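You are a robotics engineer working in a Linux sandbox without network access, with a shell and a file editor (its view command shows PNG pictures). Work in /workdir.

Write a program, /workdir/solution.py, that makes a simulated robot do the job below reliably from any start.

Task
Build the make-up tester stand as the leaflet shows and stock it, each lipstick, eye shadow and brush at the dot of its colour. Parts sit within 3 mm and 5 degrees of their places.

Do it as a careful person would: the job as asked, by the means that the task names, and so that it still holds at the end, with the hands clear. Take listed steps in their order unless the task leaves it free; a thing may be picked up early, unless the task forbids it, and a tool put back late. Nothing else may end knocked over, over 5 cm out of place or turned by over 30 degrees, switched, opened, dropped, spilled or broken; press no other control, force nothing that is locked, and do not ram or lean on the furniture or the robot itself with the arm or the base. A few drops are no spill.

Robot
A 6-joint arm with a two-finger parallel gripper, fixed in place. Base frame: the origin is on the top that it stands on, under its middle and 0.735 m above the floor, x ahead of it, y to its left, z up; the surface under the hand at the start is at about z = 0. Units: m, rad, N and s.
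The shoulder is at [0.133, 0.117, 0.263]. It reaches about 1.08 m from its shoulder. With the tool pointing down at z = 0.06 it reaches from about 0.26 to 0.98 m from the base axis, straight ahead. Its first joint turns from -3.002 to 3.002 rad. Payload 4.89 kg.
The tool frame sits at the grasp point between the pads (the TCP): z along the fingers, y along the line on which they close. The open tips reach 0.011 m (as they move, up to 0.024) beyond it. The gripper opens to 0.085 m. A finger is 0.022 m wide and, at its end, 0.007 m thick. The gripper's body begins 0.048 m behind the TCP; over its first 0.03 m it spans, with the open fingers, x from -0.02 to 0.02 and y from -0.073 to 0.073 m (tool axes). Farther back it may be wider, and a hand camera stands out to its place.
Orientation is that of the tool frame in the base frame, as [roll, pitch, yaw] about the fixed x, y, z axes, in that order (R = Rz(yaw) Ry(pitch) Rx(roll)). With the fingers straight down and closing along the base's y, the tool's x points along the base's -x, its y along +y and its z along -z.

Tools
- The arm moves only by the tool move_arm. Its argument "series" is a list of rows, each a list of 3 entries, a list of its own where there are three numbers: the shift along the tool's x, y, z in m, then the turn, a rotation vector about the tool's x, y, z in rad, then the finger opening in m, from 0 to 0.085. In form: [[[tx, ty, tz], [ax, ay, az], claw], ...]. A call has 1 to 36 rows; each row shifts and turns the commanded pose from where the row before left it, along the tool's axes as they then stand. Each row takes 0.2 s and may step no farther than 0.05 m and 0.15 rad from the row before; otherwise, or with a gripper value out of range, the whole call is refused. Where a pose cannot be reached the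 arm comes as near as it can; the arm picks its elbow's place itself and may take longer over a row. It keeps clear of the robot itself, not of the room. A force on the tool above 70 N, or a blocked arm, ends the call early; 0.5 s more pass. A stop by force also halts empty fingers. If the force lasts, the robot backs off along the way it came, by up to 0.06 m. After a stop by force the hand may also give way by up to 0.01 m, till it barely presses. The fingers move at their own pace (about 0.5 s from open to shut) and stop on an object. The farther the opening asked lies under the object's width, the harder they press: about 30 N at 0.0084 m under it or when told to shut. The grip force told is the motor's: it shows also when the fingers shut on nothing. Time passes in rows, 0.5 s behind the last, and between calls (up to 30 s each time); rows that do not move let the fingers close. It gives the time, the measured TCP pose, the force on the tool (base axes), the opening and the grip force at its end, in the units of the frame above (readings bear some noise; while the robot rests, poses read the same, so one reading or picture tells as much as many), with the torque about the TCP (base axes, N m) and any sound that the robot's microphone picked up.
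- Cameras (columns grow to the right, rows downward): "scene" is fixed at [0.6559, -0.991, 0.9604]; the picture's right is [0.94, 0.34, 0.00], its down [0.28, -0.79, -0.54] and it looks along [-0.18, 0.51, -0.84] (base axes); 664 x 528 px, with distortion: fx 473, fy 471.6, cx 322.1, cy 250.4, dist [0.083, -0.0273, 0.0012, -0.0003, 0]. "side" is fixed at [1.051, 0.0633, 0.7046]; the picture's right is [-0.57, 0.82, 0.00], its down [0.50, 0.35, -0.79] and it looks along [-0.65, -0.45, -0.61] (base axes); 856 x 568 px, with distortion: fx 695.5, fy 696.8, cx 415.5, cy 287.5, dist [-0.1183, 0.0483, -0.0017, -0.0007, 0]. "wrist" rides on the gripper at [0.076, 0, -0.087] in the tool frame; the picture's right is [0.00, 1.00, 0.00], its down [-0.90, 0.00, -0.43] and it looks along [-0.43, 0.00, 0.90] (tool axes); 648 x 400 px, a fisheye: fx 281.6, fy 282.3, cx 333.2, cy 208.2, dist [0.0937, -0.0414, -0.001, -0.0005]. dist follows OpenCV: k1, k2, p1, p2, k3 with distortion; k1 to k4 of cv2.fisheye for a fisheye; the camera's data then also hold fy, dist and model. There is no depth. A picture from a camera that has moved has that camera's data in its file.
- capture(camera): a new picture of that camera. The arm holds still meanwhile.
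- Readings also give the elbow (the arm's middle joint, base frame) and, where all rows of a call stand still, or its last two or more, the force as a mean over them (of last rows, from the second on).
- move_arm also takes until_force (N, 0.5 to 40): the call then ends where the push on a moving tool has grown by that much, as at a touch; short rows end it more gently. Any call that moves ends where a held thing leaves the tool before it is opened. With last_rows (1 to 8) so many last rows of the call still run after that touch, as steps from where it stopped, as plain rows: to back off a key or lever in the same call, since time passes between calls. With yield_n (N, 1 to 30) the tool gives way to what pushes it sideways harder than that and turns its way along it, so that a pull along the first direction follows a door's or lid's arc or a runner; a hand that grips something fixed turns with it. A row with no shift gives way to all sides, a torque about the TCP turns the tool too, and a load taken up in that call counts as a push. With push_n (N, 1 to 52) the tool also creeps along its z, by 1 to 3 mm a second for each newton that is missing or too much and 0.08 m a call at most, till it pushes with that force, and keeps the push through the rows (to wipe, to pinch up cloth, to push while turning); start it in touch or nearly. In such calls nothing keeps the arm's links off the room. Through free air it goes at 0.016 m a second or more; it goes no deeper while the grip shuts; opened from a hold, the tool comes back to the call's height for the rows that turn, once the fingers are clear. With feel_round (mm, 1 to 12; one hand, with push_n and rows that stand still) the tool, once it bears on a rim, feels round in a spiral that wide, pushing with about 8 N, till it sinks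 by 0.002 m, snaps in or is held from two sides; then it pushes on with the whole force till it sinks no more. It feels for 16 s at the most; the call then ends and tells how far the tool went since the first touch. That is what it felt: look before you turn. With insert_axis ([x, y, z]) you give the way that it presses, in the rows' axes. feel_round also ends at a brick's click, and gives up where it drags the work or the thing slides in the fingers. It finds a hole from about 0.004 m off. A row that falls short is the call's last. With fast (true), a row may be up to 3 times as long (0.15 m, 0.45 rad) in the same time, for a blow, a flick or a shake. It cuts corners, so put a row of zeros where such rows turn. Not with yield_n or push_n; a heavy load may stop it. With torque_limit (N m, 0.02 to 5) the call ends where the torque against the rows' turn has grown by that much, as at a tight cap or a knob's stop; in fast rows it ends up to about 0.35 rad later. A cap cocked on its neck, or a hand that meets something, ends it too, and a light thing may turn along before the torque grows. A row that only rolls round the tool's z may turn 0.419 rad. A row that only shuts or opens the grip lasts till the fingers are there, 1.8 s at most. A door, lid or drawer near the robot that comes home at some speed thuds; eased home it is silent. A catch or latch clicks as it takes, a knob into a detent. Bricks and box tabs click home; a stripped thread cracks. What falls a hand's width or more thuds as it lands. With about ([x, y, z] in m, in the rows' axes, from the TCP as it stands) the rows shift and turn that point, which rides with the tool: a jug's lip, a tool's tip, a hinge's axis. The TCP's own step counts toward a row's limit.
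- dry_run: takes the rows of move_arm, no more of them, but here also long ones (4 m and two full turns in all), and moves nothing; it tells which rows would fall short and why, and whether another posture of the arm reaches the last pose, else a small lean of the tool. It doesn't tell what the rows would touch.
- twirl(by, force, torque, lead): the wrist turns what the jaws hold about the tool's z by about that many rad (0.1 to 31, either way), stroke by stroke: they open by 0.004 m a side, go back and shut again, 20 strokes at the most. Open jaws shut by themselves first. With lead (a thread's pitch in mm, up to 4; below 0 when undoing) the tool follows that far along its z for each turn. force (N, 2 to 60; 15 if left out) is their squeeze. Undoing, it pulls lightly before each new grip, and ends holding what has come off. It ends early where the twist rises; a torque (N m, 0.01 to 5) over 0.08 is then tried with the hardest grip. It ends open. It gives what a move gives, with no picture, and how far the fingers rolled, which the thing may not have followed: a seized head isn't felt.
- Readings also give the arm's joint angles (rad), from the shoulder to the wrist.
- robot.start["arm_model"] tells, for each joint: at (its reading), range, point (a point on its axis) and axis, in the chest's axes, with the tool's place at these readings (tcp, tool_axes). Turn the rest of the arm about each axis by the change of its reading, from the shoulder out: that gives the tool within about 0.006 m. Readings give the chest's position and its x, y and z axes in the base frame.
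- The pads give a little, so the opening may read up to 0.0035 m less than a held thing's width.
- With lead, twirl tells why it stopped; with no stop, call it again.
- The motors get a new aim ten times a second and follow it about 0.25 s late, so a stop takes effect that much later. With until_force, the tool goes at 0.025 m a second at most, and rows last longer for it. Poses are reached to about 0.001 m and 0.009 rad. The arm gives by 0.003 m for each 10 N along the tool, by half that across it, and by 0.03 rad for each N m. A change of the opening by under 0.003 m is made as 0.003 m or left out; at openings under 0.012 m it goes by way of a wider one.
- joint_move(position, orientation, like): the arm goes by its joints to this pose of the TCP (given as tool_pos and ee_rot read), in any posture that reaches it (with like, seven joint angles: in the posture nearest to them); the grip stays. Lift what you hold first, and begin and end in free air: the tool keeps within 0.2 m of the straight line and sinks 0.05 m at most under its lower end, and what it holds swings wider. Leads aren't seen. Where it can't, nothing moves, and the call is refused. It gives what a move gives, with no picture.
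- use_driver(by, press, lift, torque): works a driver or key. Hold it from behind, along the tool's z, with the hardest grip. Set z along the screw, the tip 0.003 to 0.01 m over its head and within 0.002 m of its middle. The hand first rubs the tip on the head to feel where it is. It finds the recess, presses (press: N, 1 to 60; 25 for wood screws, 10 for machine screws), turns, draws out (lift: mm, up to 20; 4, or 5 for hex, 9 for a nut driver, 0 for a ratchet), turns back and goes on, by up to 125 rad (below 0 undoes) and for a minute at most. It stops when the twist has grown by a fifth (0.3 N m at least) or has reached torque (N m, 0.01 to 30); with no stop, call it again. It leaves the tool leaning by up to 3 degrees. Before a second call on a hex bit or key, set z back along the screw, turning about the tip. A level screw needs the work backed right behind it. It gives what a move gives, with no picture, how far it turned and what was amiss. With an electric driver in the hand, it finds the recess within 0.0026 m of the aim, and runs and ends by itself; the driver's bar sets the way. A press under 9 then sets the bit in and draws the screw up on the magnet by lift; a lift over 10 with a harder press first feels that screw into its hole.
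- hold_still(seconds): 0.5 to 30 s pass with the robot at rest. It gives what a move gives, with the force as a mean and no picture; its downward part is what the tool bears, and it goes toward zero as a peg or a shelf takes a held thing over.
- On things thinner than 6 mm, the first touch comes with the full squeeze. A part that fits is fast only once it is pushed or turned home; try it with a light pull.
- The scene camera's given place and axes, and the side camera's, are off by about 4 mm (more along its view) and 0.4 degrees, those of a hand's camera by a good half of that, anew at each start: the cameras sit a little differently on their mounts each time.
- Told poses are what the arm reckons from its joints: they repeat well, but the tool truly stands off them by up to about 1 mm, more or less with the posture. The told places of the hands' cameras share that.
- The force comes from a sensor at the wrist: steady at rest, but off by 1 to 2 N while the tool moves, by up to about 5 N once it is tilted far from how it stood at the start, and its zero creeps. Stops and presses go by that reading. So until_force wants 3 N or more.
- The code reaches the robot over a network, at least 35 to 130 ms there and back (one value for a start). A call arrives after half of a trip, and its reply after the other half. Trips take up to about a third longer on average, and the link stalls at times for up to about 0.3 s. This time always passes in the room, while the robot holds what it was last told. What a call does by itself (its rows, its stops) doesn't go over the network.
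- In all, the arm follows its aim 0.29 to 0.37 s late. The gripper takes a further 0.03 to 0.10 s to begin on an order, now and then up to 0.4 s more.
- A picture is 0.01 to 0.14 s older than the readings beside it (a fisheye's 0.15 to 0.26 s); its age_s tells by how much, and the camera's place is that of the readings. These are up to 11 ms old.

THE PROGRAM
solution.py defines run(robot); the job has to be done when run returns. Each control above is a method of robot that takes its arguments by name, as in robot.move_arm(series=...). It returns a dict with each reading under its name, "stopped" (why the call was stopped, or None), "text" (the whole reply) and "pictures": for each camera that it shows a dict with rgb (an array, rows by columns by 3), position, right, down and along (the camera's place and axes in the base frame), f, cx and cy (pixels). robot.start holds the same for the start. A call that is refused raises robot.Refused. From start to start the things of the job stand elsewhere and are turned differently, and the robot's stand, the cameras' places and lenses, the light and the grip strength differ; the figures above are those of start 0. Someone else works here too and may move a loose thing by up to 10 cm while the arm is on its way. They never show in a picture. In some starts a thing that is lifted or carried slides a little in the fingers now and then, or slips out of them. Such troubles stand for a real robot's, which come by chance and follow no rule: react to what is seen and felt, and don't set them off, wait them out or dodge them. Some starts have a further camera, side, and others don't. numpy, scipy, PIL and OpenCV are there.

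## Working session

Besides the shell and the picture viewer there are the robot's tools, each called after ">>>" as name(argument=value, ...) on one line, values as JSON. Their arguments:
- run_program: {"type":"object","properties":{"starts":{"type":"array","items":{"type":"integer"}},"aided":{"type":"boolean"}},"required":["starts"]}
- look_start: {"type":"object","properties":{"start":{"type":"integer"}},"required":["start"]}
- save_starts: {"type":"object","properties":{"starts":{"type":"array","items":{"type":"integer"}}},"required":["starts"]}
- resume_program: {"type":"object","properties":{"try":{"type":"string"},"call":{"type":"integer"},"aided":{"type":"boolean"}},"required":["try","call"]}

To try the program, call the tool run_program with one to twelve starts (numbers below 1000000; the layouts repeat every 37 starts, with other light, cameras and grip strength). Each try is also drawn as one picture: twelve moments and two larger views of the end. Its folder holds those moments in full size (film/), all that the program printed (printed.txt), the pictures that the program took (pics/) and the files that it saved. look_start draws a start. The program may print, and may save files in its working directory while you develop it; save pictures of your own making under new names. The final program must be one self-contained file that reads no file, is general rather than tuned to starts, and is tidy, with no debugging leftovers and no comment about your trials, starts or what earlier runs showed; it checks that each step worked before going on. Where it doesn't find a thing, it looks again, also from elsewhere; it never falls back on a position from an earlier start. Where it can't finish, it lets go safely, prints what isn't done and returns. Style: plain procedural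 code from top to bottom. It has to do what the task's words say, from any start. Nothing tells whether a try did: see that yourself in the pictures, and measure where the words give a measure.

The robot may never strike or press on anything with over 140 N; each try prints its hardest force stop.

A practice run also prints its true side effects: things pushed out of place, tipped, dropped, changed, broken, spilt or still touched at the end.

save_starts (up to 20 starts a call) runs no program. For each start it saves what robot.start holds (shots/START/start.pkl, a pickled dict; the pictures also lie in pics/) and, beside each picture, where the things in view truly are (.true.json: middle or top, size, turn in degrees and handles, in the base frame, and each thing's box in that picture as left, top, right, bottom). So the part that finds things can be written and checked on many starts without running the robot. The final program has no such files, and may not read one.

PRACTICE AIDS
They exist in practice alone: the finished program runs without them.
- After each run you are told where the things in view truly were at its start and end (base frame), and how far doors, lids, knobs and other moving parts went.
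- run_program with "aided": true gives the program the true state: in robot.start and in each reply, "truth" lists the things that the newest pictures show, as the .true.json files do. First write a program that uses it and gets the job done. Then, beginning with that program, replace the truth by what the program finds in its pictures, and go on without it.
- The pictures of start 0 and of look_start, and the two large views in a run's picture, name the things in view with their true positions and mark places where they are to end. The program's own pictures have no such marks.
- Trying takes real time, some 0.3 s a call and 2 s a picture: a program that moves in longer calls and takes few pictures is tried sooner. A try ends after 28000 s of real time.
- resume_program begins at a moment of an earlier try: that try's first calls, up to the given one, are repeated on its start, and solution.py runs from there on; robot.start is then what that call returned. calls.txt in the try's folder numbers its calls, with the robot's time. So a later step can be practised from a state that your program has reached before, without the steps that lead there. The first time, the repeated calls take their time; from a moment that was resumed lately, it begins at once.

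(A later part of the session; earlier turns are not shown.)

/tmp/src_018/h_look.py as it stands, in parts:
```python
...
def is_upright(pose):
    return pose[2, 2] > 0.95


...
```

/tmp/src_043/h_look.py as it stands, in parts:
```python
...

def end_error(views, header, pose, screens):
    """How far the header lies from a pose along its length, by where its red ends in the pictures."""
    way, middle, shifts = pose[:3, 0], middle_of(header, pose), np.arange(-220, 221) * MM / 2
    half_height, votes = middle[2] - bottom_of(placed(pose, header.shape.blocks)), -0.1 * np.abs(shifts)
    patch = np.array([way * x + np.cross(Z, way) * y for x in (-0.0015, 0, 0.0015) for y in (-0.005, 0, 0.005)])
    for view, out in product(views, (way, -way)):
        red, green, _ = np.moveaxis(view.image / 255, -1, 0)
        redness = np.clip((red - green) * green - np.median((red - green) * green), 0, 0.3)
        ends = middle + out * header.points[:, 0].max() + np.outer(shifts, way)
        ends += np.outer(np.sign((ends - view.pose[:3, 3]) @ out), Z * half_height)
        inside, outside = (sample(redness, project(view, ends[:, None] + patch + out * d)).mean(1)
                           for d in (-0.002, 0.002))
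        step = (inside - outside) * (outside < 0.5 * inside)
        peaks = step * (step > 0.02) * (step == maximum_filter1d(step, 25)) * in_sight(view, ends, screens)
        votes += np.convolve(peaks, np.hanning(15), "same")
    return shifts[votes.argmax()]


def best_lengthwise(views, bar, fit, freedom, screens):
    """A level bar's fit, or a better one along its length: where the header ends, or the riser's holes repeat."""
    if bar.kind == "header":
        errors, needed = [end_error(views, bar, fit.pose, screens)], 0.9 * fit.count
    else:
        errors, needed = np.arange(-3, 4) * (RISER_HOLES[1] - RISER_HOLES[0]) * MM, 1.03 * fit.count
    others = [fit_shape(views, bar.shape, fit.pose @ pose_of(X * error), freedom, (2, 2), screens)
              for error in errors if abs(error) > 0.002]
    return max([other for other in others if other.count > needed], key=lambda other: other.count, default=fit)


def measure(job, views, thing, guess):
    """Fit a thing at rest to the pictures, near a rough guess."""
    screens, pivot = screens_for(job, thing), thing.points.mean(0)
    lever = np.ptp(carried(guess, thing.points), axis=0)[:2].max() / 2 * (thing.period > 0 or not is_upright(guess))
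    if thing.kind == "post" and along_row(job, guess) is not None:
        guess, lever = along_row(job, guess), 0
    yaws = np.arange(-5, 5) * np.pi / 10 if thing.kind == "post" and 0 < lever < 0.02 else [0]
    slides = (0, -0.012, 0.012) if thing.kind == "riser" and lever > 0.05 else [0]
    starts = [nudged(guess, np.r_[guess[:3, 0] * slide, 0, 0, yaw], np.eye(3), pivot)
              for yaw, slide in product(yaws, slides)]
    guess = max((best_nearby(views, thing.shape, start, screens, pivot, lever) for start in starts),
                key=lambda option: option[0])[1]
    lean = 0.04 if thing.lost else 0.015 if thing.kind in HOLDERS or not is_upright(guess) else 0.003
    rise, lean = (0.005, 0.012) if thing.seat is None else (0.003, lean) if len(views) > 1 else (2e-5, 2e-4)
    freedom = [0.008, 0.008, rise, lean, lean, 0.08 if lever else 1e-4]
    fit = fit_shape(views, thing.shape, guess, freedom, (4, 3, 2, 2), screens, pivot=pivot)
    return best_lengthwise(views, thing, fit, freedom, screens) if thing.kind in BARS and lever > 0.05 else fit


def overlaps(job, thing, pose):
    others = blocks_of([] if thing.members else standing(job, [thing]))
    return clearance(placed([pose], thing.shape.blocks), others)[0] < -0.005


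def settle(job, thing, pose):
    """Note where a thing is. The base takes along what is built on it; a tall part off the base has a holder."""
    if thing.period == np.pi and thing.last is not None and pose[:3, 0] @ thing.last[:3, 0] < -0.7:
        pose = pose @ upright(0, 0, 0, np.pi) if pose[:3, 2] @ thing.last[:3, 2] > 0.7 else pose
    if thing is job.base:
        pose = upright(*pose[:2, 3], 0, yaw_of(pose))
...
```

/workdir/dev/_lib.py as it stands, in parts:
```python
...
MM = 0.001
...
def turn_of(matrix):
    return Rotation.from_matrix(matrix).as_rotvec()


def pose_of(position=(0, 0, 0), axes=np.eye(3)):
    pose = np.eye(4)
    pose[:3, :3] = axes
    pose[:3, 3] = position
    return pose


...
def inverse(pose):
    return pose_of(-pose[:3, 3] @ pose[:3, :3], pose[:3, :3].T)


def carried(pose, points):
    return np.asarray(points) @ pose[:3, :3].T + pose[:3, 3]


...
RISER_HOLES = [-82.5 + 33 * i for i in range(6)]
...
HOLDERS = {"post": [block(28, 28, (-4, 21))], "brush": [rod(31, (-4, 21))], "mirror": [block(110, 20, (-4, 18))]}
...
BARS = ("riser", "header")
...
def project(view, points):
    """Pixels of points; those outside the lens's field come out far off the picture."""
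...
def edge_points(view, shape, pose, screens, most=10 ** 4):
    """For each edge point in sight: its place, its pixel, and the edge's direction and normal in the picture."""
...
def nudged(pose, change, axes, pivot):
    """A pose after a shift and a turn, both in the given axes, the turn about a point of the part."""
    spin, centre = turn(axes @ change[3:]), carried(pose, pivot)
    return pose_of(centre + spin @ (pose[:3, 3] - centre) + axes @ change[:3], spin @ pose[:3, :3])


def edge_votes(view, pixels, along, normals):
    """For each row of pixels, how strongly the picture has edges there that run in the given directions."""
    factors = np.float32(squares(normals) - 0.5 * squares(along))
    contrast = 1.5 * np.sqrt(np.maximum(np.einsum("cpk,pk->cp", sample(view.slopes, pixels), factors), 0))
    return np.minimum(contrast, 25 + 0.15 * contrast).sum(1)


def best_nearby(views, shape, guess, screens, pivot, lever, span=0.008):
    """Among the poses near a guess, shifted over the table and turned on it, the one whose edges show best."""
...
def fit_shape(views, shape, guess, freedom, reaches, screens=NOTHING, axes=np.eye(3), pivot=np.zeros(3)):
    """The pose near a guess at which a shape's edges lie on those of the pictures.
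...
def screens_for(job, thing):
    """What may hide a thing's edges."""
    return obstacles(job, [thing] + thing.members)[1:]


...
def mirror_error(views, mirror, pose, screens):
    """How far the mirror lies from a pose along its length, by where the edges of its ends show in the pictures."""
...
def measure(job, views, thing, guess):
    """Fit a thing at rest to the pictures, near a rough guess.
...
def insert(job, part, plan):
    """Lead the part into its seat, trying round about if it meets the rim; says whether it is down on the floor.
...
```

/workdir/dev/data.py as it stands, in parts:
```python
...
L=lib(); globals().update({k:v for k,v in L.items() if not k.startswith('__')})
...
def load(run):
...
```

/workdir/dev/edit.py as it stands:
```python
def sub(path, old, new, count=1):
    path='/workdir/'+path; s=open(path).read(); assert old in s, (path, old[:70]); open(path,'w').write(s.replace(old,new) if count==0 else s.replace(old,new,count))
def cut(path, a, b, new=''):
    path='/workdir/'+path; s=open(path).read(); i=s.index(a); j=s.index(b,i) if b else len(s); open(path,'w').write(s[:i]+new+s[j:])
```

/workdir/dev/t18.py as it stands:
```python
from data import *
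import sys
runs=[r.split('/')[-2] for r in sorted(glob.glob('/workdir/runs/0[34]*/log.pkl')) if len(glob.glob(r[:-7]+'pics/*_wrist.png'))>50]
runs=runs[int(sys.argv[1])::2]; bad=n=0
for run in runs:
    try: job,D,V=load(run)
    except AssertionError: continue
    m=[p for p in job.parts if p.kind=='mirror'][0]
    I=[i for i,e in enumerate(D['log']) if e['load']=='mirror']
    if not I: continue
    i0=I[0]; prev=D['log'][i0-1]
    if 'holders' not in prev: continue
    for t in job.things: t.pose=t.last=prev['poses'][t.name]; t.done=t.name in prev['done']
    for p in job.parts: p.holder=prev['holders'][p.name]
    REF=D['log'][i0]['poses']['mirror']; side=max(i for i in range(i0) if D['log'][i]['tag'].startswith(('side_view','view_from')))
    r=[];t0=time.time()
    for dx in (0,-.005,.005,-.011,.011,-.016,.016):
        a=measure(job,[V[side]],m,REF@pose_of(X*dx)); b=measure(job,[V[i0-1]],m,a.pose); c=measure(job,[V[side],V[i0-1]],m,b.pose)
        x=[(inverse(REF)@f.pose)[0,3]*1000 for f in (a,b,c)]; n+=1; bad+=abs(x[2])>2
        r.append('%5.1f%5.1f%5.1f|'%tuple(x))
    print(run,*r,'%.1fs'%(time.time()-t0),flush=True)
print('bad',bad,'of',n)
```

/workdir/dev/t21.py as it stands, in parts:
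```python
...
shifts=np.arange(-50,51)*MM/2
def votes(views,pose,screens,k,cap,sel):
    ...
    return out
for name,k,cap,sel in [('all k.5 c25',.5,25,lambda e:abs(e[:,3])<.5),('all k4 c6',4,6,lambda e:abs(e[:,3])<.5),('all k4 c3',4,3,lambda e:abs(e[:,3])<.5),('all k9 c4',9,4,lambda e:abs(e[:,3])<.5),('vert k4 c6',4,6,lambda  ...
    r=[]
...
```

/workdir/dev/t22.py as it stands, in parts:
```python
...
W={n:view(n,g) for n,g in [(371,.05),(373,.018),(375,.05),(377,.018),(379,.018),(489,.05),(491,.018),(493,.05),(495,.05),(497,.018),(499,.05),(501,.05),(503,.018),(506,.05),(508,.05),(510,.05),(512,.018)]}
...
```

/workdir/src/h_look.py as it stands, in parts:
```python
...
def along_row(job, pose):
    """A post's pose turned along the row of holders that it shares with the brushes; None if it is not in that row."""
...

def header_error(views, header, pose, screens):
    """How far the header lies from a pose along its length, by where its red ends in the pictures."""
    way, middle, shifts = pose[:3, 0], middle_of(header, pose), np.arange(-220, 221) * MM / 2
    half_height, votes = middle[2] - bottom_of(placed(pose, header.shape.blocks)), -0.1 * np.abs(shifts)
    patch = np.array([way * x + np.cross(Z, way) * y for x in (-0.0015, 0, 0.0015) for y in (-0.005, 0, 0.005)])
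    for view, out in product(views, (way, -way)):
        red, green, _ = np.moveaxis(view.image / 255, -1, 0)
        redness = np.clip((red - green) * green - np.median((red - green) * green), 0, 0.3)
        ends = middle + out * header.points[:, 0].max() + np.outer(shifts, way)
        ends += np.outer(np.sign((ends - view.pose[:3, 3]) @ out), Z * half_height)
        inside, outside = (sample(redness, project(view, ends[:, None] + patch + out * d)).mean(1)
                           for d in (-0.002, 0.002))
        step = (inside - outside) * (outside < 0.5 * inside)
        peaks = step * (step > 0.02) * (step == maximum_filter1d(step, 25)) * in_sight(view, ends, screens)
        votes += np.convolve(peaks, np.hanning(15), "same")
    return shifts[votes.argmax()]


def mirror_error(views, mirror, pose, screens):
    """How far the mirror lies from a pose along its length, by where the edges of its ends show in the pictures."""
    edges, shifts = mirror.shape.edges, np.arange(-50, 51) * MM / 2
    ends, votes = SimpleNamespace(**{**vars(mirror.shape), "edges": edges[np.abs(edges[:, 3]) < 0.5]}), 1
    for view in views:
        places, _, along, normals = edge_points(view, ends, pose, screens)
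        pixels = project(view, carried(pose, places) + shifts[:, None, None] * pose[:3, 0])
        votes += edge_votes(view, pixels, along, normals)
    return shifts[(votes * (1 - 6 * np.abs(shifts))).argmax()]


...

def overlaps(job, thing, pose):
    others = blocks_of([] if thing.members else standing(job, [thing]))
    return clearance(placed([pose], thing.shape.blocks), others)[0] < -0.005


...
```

View /workdir/v/a.png

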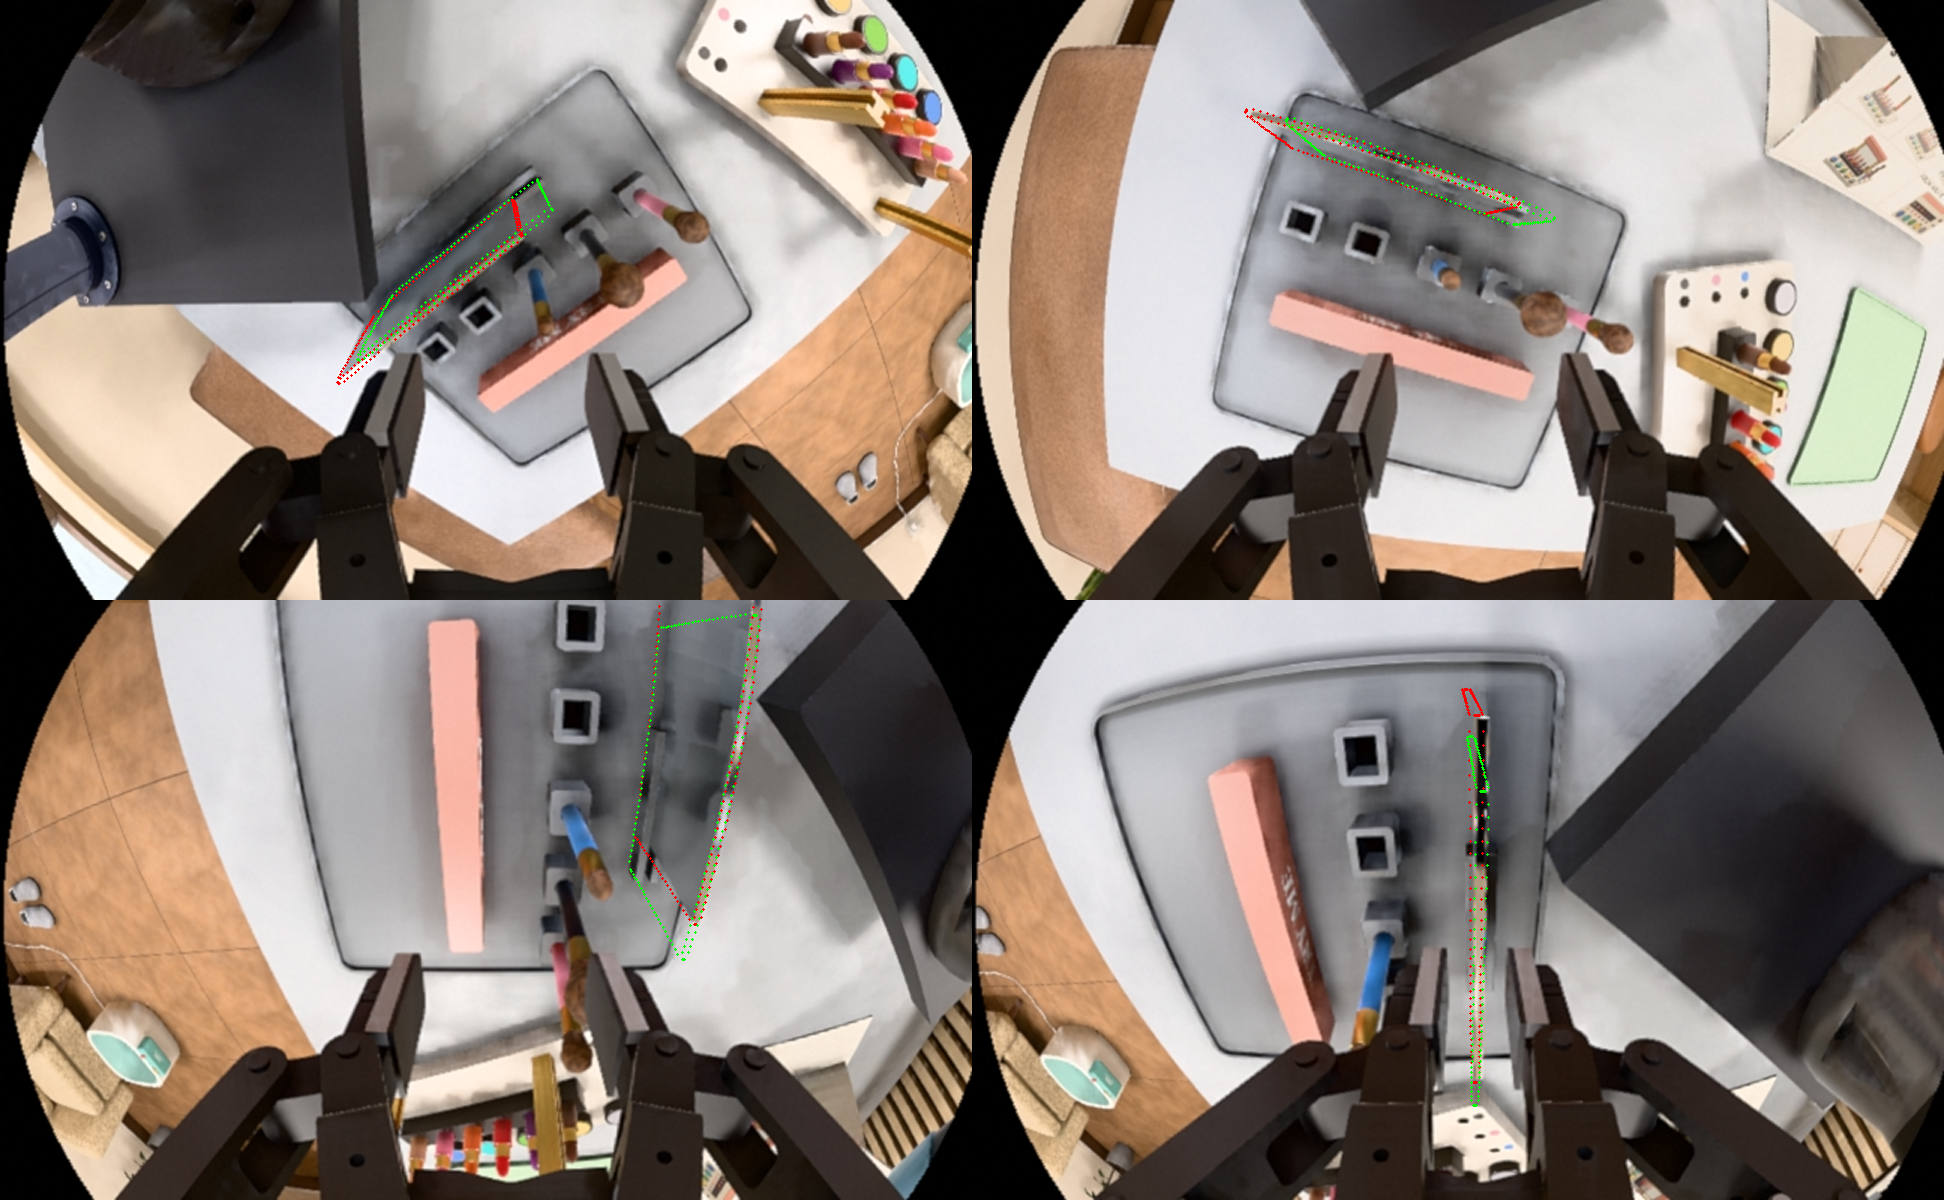

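```bash
cd /workdir/dev && cat >> t22.py <<'E'
C=[c for c in pickle.load(open('/tmp/mir.pkl','rb')) if not c[0].startswith('re_')]
for a,b in ((489,491),(493,497),(501,503),(510,512)):
    C.append((f're_{a}',[W[a][0],W[b][0]],measure(job,[W[a][0]],m,P).pose,screens_for(job,m)))
pickle.dump(C,open('/tmp/mir.pkl','wb'))
L['_bl']=best_lengthwise
def spy(views,thing,fit,freedom,screens):
    r=L['_bl'](views,thing,fit,freedom,screens); print('   before',np.round((inverse(P)@fit.pose)[:3,3]*1000,1),np.round(np.degrees(turn_of((inverse(P)@fit.pose)[:3,:3])),1),round(fit.count),'err',mirror_error(views,thing,fit.pose,screens),[mirror_error([v],thing,fit.pose,screens) for v in views],'after',np.round((inverse(P)@r.pose)[:3,3]*1000,1),round(r.count)); return r
L['best_lengthwise']=spy
for a,b in ((489,491),(493,497),(501,503),(510,512)):
    measure(job,[W[a][0],W[b][0]],m,P)
E
python3 t22.py | tail -4; python3 - <<'E'
s=open('t21.py').read()
s=s[:s.index('for name,k')]+'''
A=lambda e:abs(e[:,3])<.5
Vt=lambda e:abs(e[:,5])>.5
for name,f in [('all both',lambda v,R,s:votes(v,R,s,.5,25,A)),('all side',lambda v,R,s:votes(v[:1],R,s,.5,25,A)),('all side c12',lambda v,R,s:votes(v[:1],R,s,2,12,A)),('side+.3',lambda v,R,s:votes(v[:1],R,s,.5,25,A)+.3*votes(v[1:],R,s,.5,25,A)),('all edge',lambda v,R,s:votes(v[1:],R,s,.5,25,A))]:
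    r=[]
    for run,views,REF,scr in C:
        v=f(views,REF,scr); b=shifts[v.argmax()]
        r.append('%.1f(%.2f)'%(b*1000,v[abs(shifts-b)>.004].max()/v.max()))
    print(name,*r)
'''
open('t23.py','w').write(s)
E
python3 t23.py
```

```text
   before [12.8  2.2 -1.7] [ 0.6 -0.3 -0.6] 129 err 0.002 [np.float64(-0.0125), np.float64(0.0025)] after [12.8  2.2 -1.7] 129
   before [13.7  2.9 -3.4] [ 0.9 -0.5 -0.3] 157 err 0.0025 [np.float64(-0.0125), np.float64(0.0025)] after [15.5  3.1 -3.4] 166
   before [13.   3.1 -2.4] [ 1.  -0.  -0.3] 156 err 0.003 [np.float64(-0.013000000000000001), np.float64(0.003)] after [16.5  3.2 -2.6] 143
   before [ 1.4  1.2 -2.9] [-0.  -0.2 -0.5] 123 err 0.0 [np.float64(-0.0005), np.float64(0.025)] after [ 1.4  1.2 -2.9] 123
all both 0.0(0.68) 0.0(0.64) 0.5(0.59) 0.5(0.63) 0.0(0.72) 0.0(0.19) 0.0(0.54) -0.5(0.36) 0.0(0.31) 0.0(0.33) 0.0(0.31) -0.5(0.26) 0.0(0.31) 0.0(0.34) 0.0(0.26) 0.0(0.29) -0.5(0.41) 0.0(0.46) 0.0(0.36) 0.0(0.37) 0.5(0.47) 0.0(0.44) 0.5(0.35) 0.0(0.29) 19.0(0.97) 18.5(0.85) 23.5(0.93) 20.0(0.85)
all side 0.0(0.72) 0.0(0.55) 0.5(0.33) -1.0(0.46) -0.5(0.70) 0.0(0.11) 0.0(0.45) -1.0(0.30) 0.0(0.15) 0.0(0.12) 0.0(0.29) 0.0(0.33) 0.0(0.14) -0.5(0.12) 0.0(0.11) 0.0(0.15) -0.5(0.42) 0.0(0.30) 0.0(0.15) 0.0(0.42) 0.5(0.32) 1.5(0.25) 0.5(0.14) 0.0(0.37) -0.5(0.47) -0.5(0.48) -0.5(0.40) 0.0(0.56)
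all side c12 0.0(0.58) 0.0(0.58) 1.0(0.29) -1.0(0.44) -1.5(0.51) 0.0(0.18) 0.0(0.46) 0.0(0.31) 0.0(0.13) 0.0(0.11) 0.0(0.24) 0.0(0.32) 0.0(0.15) -0.5(0.12) 0.0(0.12) 0.0(0.18) -0.5(0.43) 0.0(0.27) 0.0(0.18) 0.5(0.45) 0.5(0.33) 1.5(0.24) 0.5(0.15) 0.0(0.37) -0.5(0.41) -0.5(0.39) -1.0(0.23) -0.5(0.72)
side+.3 0.0(0.71) 0.0(0.57) 0.5(0.43) -0.5(0.48) 0.0(0.70) 0.0(0.10) 0.0(0.45) -0.5(0.29) 0.0(0.16) 0.0(0.16) 0.0(0.26) 0.0(0.29) 0.0(0.19) 0.0(0.18) 0.0(0.15) 0.0(0.18) -0.5(0.38) 0.0(0.33) 0.0(0.19) 0.0(0.38) 0.5(0.30) 1.5(0.24) 0.5(0.19) 0.0(0.32) -1.0(0.81) -0.5(0.91) -0.5(0.68) -0.5(0.72)
all edge -8.5(0.26) 0.0(0.95) 0.0(0.85) 15.5(0.99) 0.0(0.76) -0.5(0.86) 0.5(0.93) -0.5(0.85) -17.0(0.93) 18.5(0.33) 0.0(0.54) -0.5(0.46) 0.0(0.81) 19.0(0.68) 0.0(0.75) 0.0(0.66) -4.0(0.45) 9.0(0.95) 1.0(0.83) 0.0(0.75) 18.5(0.44) -0.5(0.97) 23.0(0.57) 0.0(0.53) 19.0(0.86) 19.0(0.82) 21.5(0.82) 22.0(0.61)
```

```bash
cd /workdir/dev && python3 - <<'E'
import sys; sys.path.insert(0,'/workdir/dev')
from edit import *
sub('src/h_look.py','def header_error(views, header','def end_error(views, header')
cut('src/h_look.py','def mirror_error','def overlaps',
'''def best_lengthwise(views, bar, fit, freedom, screens):
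    """A level bar's fit, or a better one along its length: where the header ends, or the riser's holes repeat."""
    if bar.kind == "header":
        errors, needed = [end_error(views, bar, fit.pose, screens)], 0.9 * fit.count
    else:
        errors, needed = np.arange(-3, 4) * (RISER_HOLES[1] - RISER_HOLES[0]) * MM, 1.03 * fit.count
    others = [fit_shape(views, bar.shape, fit.pose @ pose_of(X * error), freedom, (2, 2), screens)
              for error in errors if abs(error) > 0.002]
    return max([other for other in others if other.count > needed], key=lambda other: other.count, default=fit)


def slid_to_ends(views, mirror, pose, guess, screens):
    """The mirror's pose, slid along its length to where its ends show near a guess.

    Edge-on views are left out: what its upper edge reflects would pass for an end.
    """
    edges, shifts = mirror.shape.edges, np.arange(-50, 51) * MM / 2
    ends = SimpleNamespace(**{**vars(mirror.shape), "edges": edges[np.abs(edges[:, 3]) < 0.5]})
    pose, votes = pose @ pose_of(X * (inverse(pose) @ guess)[0, 3]), 1
    for view in [view for view in views if abs((inverse(pose) @ view.pose)[1, 3]) > 0.025]:
        places, _, along, normals = edge_points(view, ends, pose, screens)
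        pixels = project(view, carried(pose, places) + shifts[:, None, None] * pose[:3, 0])
        votes += edge_votes(view, pixels, along, normals)
    return pose @ pose_of(X * shifts[(votes * (1 - 6 * np.abs(shifts))).argmax()])


def measure(job, views, thing, guess):
    """Fit a thing at rest to the pictures, near a rough guess."""
    screens, pivot = screens_for(job, thing), thing.points.mean(0)
    lever = np.ptp(carried(guess, thing.points), axis=0)[:2].max() / 2 * (thing.period > 0 or not is_upright(guess))
    if thing.kind == "post" and along_row(job, guess) is not None:
        guess, lever = along_row(job, guess), 0
    yaws = np.arange(-5, 5) * np.pi / 10 if thing.kind == "post" and 0 < lever < 0.02 else [0]
    slides = (0, -0.012, 0.012) if thing.kind == "riser" and lever > 0.05 else [0]
    starts = [nudged(guess, np.r_[guess[:3, 0] * slide, 0, 0, yaw], np.eye(3), pivot)
              for yaw, slide in product(yaws, slides)]
    rough = max((best_nearby(views, thing.shape, start, screens, pivot, lever) for start in starts),
                key=lambda option: option[0])[1]
    lean = 0.04 if thing.lost else 0.015 if thing.kind in HOLDERS or not is_upright(rough) else 0.003
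    rise, lean = (0.005, 0.012) if thing.seat is None else (0.003, lean) if len(views) > 1 else (2e-5, 2e-4)
    freedom = [0.008, 0.008, rise, lean, lean, 0.08 if lever else 1e-4]
    fit = fit_shape(views, thing.shape, rough, freedom, (4, 3, 2, 2), screens, pivot=pivot)
    if thing.kind == "mirror":
        slid = slid_to_ends(views, thing, fit.pose, guess, screens)
        return fit_shape(views, thing.shape, slid, freedom, (2, 2), screens, pivot=pivot)
    return best_lengthwise(views, thing, fit, freedom, screens) if thing.kind in BARS and lever > 0.05 else fit


''')
s=open('t22.py').read(); open('t22.py','w').write(s[:s.index('C=[c for')])
E
(python3 t18.py 0 > /tmp/n0 & python3 t18.py 1 > /tmp/n1; wait); cat /tmp/n0 /tmp/n1; python3 t17.py | sed -n '20,/scan/p' | grep -v "^\[4\|^\[5"; python3 t22.py | tail -5
```

```text
031_start343  -0.1  0.0  0.9|  -0.1  0.1  0.9|  -0.1  0.0  0.9|  -0.1  0.1  2.1|  -0.0  0.0  0.9|   0.0  0.0  0.9|   1.7  0.8  1.7| 0.7s
037_start121  -2.9 -2.9 -2.8|  -2.9 -2.9 -2.8|  -3.0 -3.0 -0.3|  -2.7 -2.4 -1.4|  -0.0 -0.0 -0.9|  -2.5 -2.4  0.5|  -0.1 -0.0 -1.0| 0.7s
037_start528  -0.2  0.3  0.1|  -0.1  0.3  0.1|  -0.2  0.2  0.1|  -0.1  0.3  0.1|  -0.2  0.2  0.1|  -6.8 -7.8 -0.0|  12.5 12.9  0.1| 0.7s
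037_start544  -0.0  0.5 -0.1|   0.0  0.5 -0.1|  -0.1  0.4 -0.1|  -0.0  0.4 -0.1|  -0.1  0.4 -0.1|  -0.0  0.5 -0.1|  -0.1  0.4 -0.1| 0.6s
037_start560   0.0  0.0  0.0|   0.0  0.0  0.0|   0.0  0.0  0.0|   0.1  0.0  0.0|   0.0  0.0  0.0|   0.0  0.0  0.0|   0.1  0.0  0.0| 0.8s
037_start572   0.1 -0.2  1.1|   0.1 -0.1  1.1|   0.1 -0.2  1.0|   0.1 -0.1  1.1|   0.1 -0.3  1.0|  -9.0 -9.0  1.1|   0.1 -0.2  1.1| 0.8s
037_start585   0.1 -0.1  0.1|   0.1 -0.1  0.1|   0.1 -0.1  0.1|   0.1 -0.1  0.1|   0.1 -0.1  0.1|   0.1 -0.1  0.1|   0.1 -0.1  0.1| 0.7s
039_start125  -0.1  0.0  0.0|  -0.1  0.0  0.0|  -0.0  0.1  0.0|  -6.1 -6.1 -2.7|  -0.0  0.1  0.0|  -6.1 -6.2 -2.7|  -4.7 -3.8  0.1| 0.7s
039_start131   0.1 -0.1  0.9|   0.1 -0.1  0.9|   0.1 -0.1  0.9|   0.1 -0.1  0.9|   0.1 -0.1  0.9|   0.1 -0.1  0.9|   0.1 -0.1  0.9| 0.6s
044_start139  -0.0  0.0  0.1|  -0.0  0.0  0.1|  -0.0  0.0  0.1|  -0.0  0.0  0.1|  -0.0  0.0  0.1|  -0.0  0.0  0.1|  -0.0  0.0  0.1| 0.7s
bad 5 of 70
031_start339   0.0 -0.3  0.1|  -0.0 -0.3  0.1|  -0.1 -0.4  0.1|  -0.1 -0.3  0.1|  -0.1 -0.4  0.1| -13.5-12.6  0.1|  -0.1 -0.3  0.1| 0.7s
031_start353   0.6 -0.1 -0.2|   0.6 -0.0  1.1|   0.6 -0.1 -0.2|   0.6 -0.1 -0.2|   0.6 -0.1 -0.2|   0.6 -0.1 -0.2|   0.0 -0.1 -0.2| 0.6s
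031_start399  -1.0 -0.9 -0.8|  -1.0 -0.9 -1.8|   0.7  0.1 -0.8|  -2.4 -1.2 -1.9|   0.7  0.1 -0.8|  -0.6 -0.3 -0.8|   3.1  3.2 -1.5| 0.7s
037_start369  -0.0  0.5  0.1|  -0.0  0.5  0.1|  -0.0  0.5  0.0|  -0.0  0.5  0.0|  -0.0  0.5  0.1|  -0.0  0.5  0.0|  -0.0  0.5  0.0| 0.8s
037_start530  -1.2  0.0 -1.2|  -1.2 -0.0 -1.2|  -1.2  0.0 -1.2|  -1.2  0.0 -1.2|  -1.2 -0.0 -1.2|  -1.2  0.0 -1.2|  -1.2 -0.0 -1.2| 0.7s
037_start554   0.0 -1.0  0.1|   0.0 -1.0  0.1|  -0.0 -1.0  0.1|   0.0 -1.0  0.1|  -0.0 -0.9  0.1|   0.0 -1.0  0.1|   0.0 -1.0  0.1| 0.7s
037_start569   0.0 -0.0 -0.0|  -0.0 -0.0 -0.0|   0.0 -0.0 -0.0|  -3.4 -3.4  0.4|   0.0 -0.0 -0.0|  -0.0 -0.0 -0.0|   0.0 -0.0 -0.0| 0.7s
037_start573   0.1 -0.1 -0.7|   0.1 -0.0 -0.7|   0.1 -0.1 -0.7|   0.1 -0.0 -0.7|   0.1 -0.1 -0.7|   0.1 -0.0 -0.7|   0.1 -0.1 -0.7| 0.7s
037_start586   0.5 -0.0  0.3|   0.5 -0.0  0.3|   0.5 -0.0  0.3|   0.5 -0.0  0.3|   0.5 -0.0  0.3|   0.5 -0.0  0.3|   0.5 -0.0  0.3| 0.7s
039_start132  -0.0 -0.0 -0.2|  -0.0 -0.0 -0.2|  -0.0 -0.0 -0.2|  -0.0 -0.0 -0.2|  -0.1 -0.0 -0.2|  -0.0 -0.0 -0.2|  -0.0 -0.0 -0.2| 0.6s
044_start148   0.1 -0.0 -0.5|   0.1 -0.0 -0.5|   0.1 -0.0 -0.5|  -2.7 -2.8  0.0|   0.1 -0.0 -0.5|   0.1 -0.1 -0.5|   0.1 -0.1 -0.5| 0.6s
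bad 0 of 77
[371]  -1.0/-0.0 (0.75  91)  -1.0/-0.0 (0.75  91)  -1.0/-0.0 (0.75  91)  -1.0/-0.0 (0.75  91)  -1.0/ 0.0 (0.74  91)
[373]  -1.5/ 0.0 (0.68  63)  -4.0/-0.0 (0.47  39)   3.2/-0.0 (0.68  62)  -8.9/-0.0 (0.61  50)   9.0/-0.0 (0.44  41)
[371, 373]  -2.0/-1.3 (0.73 161)  -2.1/-1.3 (0.74 163)  -2.1/-1.3 (0.73 162)  -1.7/-0.5 (0.75 162)  -2.1/-1.3 (0.73 162)
[375]  -1.2/-0.0 (0.67  92)  -1.3/-0.0 (0.68  93)  -1.3/-0.0 (0.66  90)  -1.3/-0.0 (0.68  93)  -1.3/ 0.0 (0.66  90)
[377]   0.8/ 0.0 (0.68  63)  -4.1/-0.0 (0.69  64)   4.0/-0.0 (0.56  52)  -9.7/-0.0 (0.57  52)   9.6/ 0.0 (0.63  58)
[375, 377]  -1.6/-0.9 (0.65 149)  -1.7/-0.9 (0.66 152)  -1.5/-1.0 (0.65 149)  -1.7/-0.9 (0.66 152)  -1.6/-1.4 (0.72 165)
[379]   0.0/ 0.0 (0.61  49)  -4.0/-0.0 (0.64  50)   4.0/ 0.0 (0.59  49) -10.0/-0.0 (0.61  47)  10.9/-0.0 (0.62  57)
[375, 379]  -1.7/-1.8 (0.75 169)  -1.5/-0.9 (0.63 137)  -1.7/-1.7 (0.78 174)  -1.4/-0.9 (0.63 137)  -1.7/-1.7 (0.77 173)
chain
0.009   9.0 (0.55  50)  -1.0 (0.65 142)
0.011  10.9 (0.63  58)  -1.3 (0.70 152)
0.013  13.0 (0.56  52)  -1.3 (0.69 149)
0.015  16.8 (0.53  49)  -0.9 (0.66 144)
scan
survey [-56.93254403  -0.92055036   2.79010221] [ 8.09493435e-03 -3.40345473e-05  9.99967235e-01]
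489 491 -57.6/ 2.8 (0.70  72) -57.1/ 2.9 (0.39  59) -54.4/-0.5 (0.57 139)
493 497 -57.8/ 2.8 (0.71  68) -59.4/ 2.9 (0.46  65) -54.8/-0.5 (0.58 144)
501 503 -58.1/ 2.8 (0.69  72) -58.7/ 2.9 (0.40  55) -56.0/ 0.5 (0.50 121)
510 512 -58.4/ 2.8 (0.65  68) -59.4/ 2.9 (0.45  64) -55.6/-0.1 (0.52 133)
```

```bash
cd /workdir && python3 dev/final.py && wc -l solution.py && diff /tmp/solution_043.py solution.py
```

```text
unused [] 2141 lines
2141 solution.py
615a616,622
> def edge_votes(view, pixels, along, normals):
>     """For each row of pixels, how strongly the picture has edges there that run in the given directions."""
>     factors = np.float32(squares(normals) - 0.5 * squares(along))
>     contrast = 1.5 * np.sqrt(np.maximum(np.einsum("cpk,pk->cp", sample(view.slopes, pixels), factors), 0))
>     return np.minimum(contrast, 25 + 0.15 * contrast).sum(1)
> 
> 
627,630c634,635
<         shown = sample(view.slopes, pixels + np.tensordot(changes, slopes, 1))
<         energy = np.einsum("cpk,pk->cp", shown, np.float32(squares(normals) - 0.5 * squares(along)))
<         contrast = 1.5 * np.sqrt(np.maximum(energy, 0))
<         votes, count = votes + np.minimum(contrast, 25 + 0.15 * contrast).sum(1), count + len(places)
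---
>         votes += edge_votes(view, pixels + np.tensordot(changes, slopes, 1), along, normals)
>         count += len(places)
1169a1175,1189
> def slid_to_ends(views, mirror, pose, guess, screens):
>     """The mirror's pose, slid along its length to where its ends show near a guess.
> 
>     Edge-on views are left out: what its upper edge reflects would pass for an end.
>     """
>     edges, shifts = mirror.shape.edges, np.arange(-50, 51) * MM / 2
>     ends = SimpleNamespace(**{**vars(mirror.shape), "edges": edges[np.abs(edges[:, 3]) < 0.5]})
>     pose, votes = pose @ pose_of(X * (inverse(pose) @ guess)[0, 3]), 1
>     for view in [view for view in views if abs((inverse(pose) @ view.pose)[1, 3]) > 0.025]:
>         places, _, along, normals = edge_points(view, ends, pose, screens)
>         pixels = project(view, carried(pose, places) + shifts[:, None, None] * pose[:3, 0])
>         votes += edge_votes(view, pixels, along, normals)
>     return pose @ pose_of(X * shifts[(votes * (1 - 6 * np.abs(shifts))).argmax()])
> 
> 
1180c1200
<     guess = max((best_nearby(views, thing.shape, start, screens, pivot, lever) for start in starts),
---
>     rough = max((best_nearby(views, thing.shape, start, screens, pivot, lever) for start in starts),
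1182c1202
<     lean = 0.04 if thing.lost else 0.015 if thing.kind in HOLDERS or not is_upright(guess) else 0.003
---
>     lean = 0.04 if thing.lost else 0.015 if thing.kind in HOLDERS or not is_upright(rough) else 0.003
1185c1205,1208
<     fit = fit_shape(views, thing.shape, guess, freedom, (4, 3, 2, 2), screens, pivot=pivot)
---
>     fit = fit_shape(views, thing.shape, rough, freedom, (4, 3, 2, 2), screens, pivot=pivot)
>     if thing.kind == "mirror":
>         slid = slid_to_ends(views, thing, fit.pose, guess, screens)
>         return fit_shape(views, thing.shape, slid, freedom, (2, 2), screens, pivot=pivot)
```

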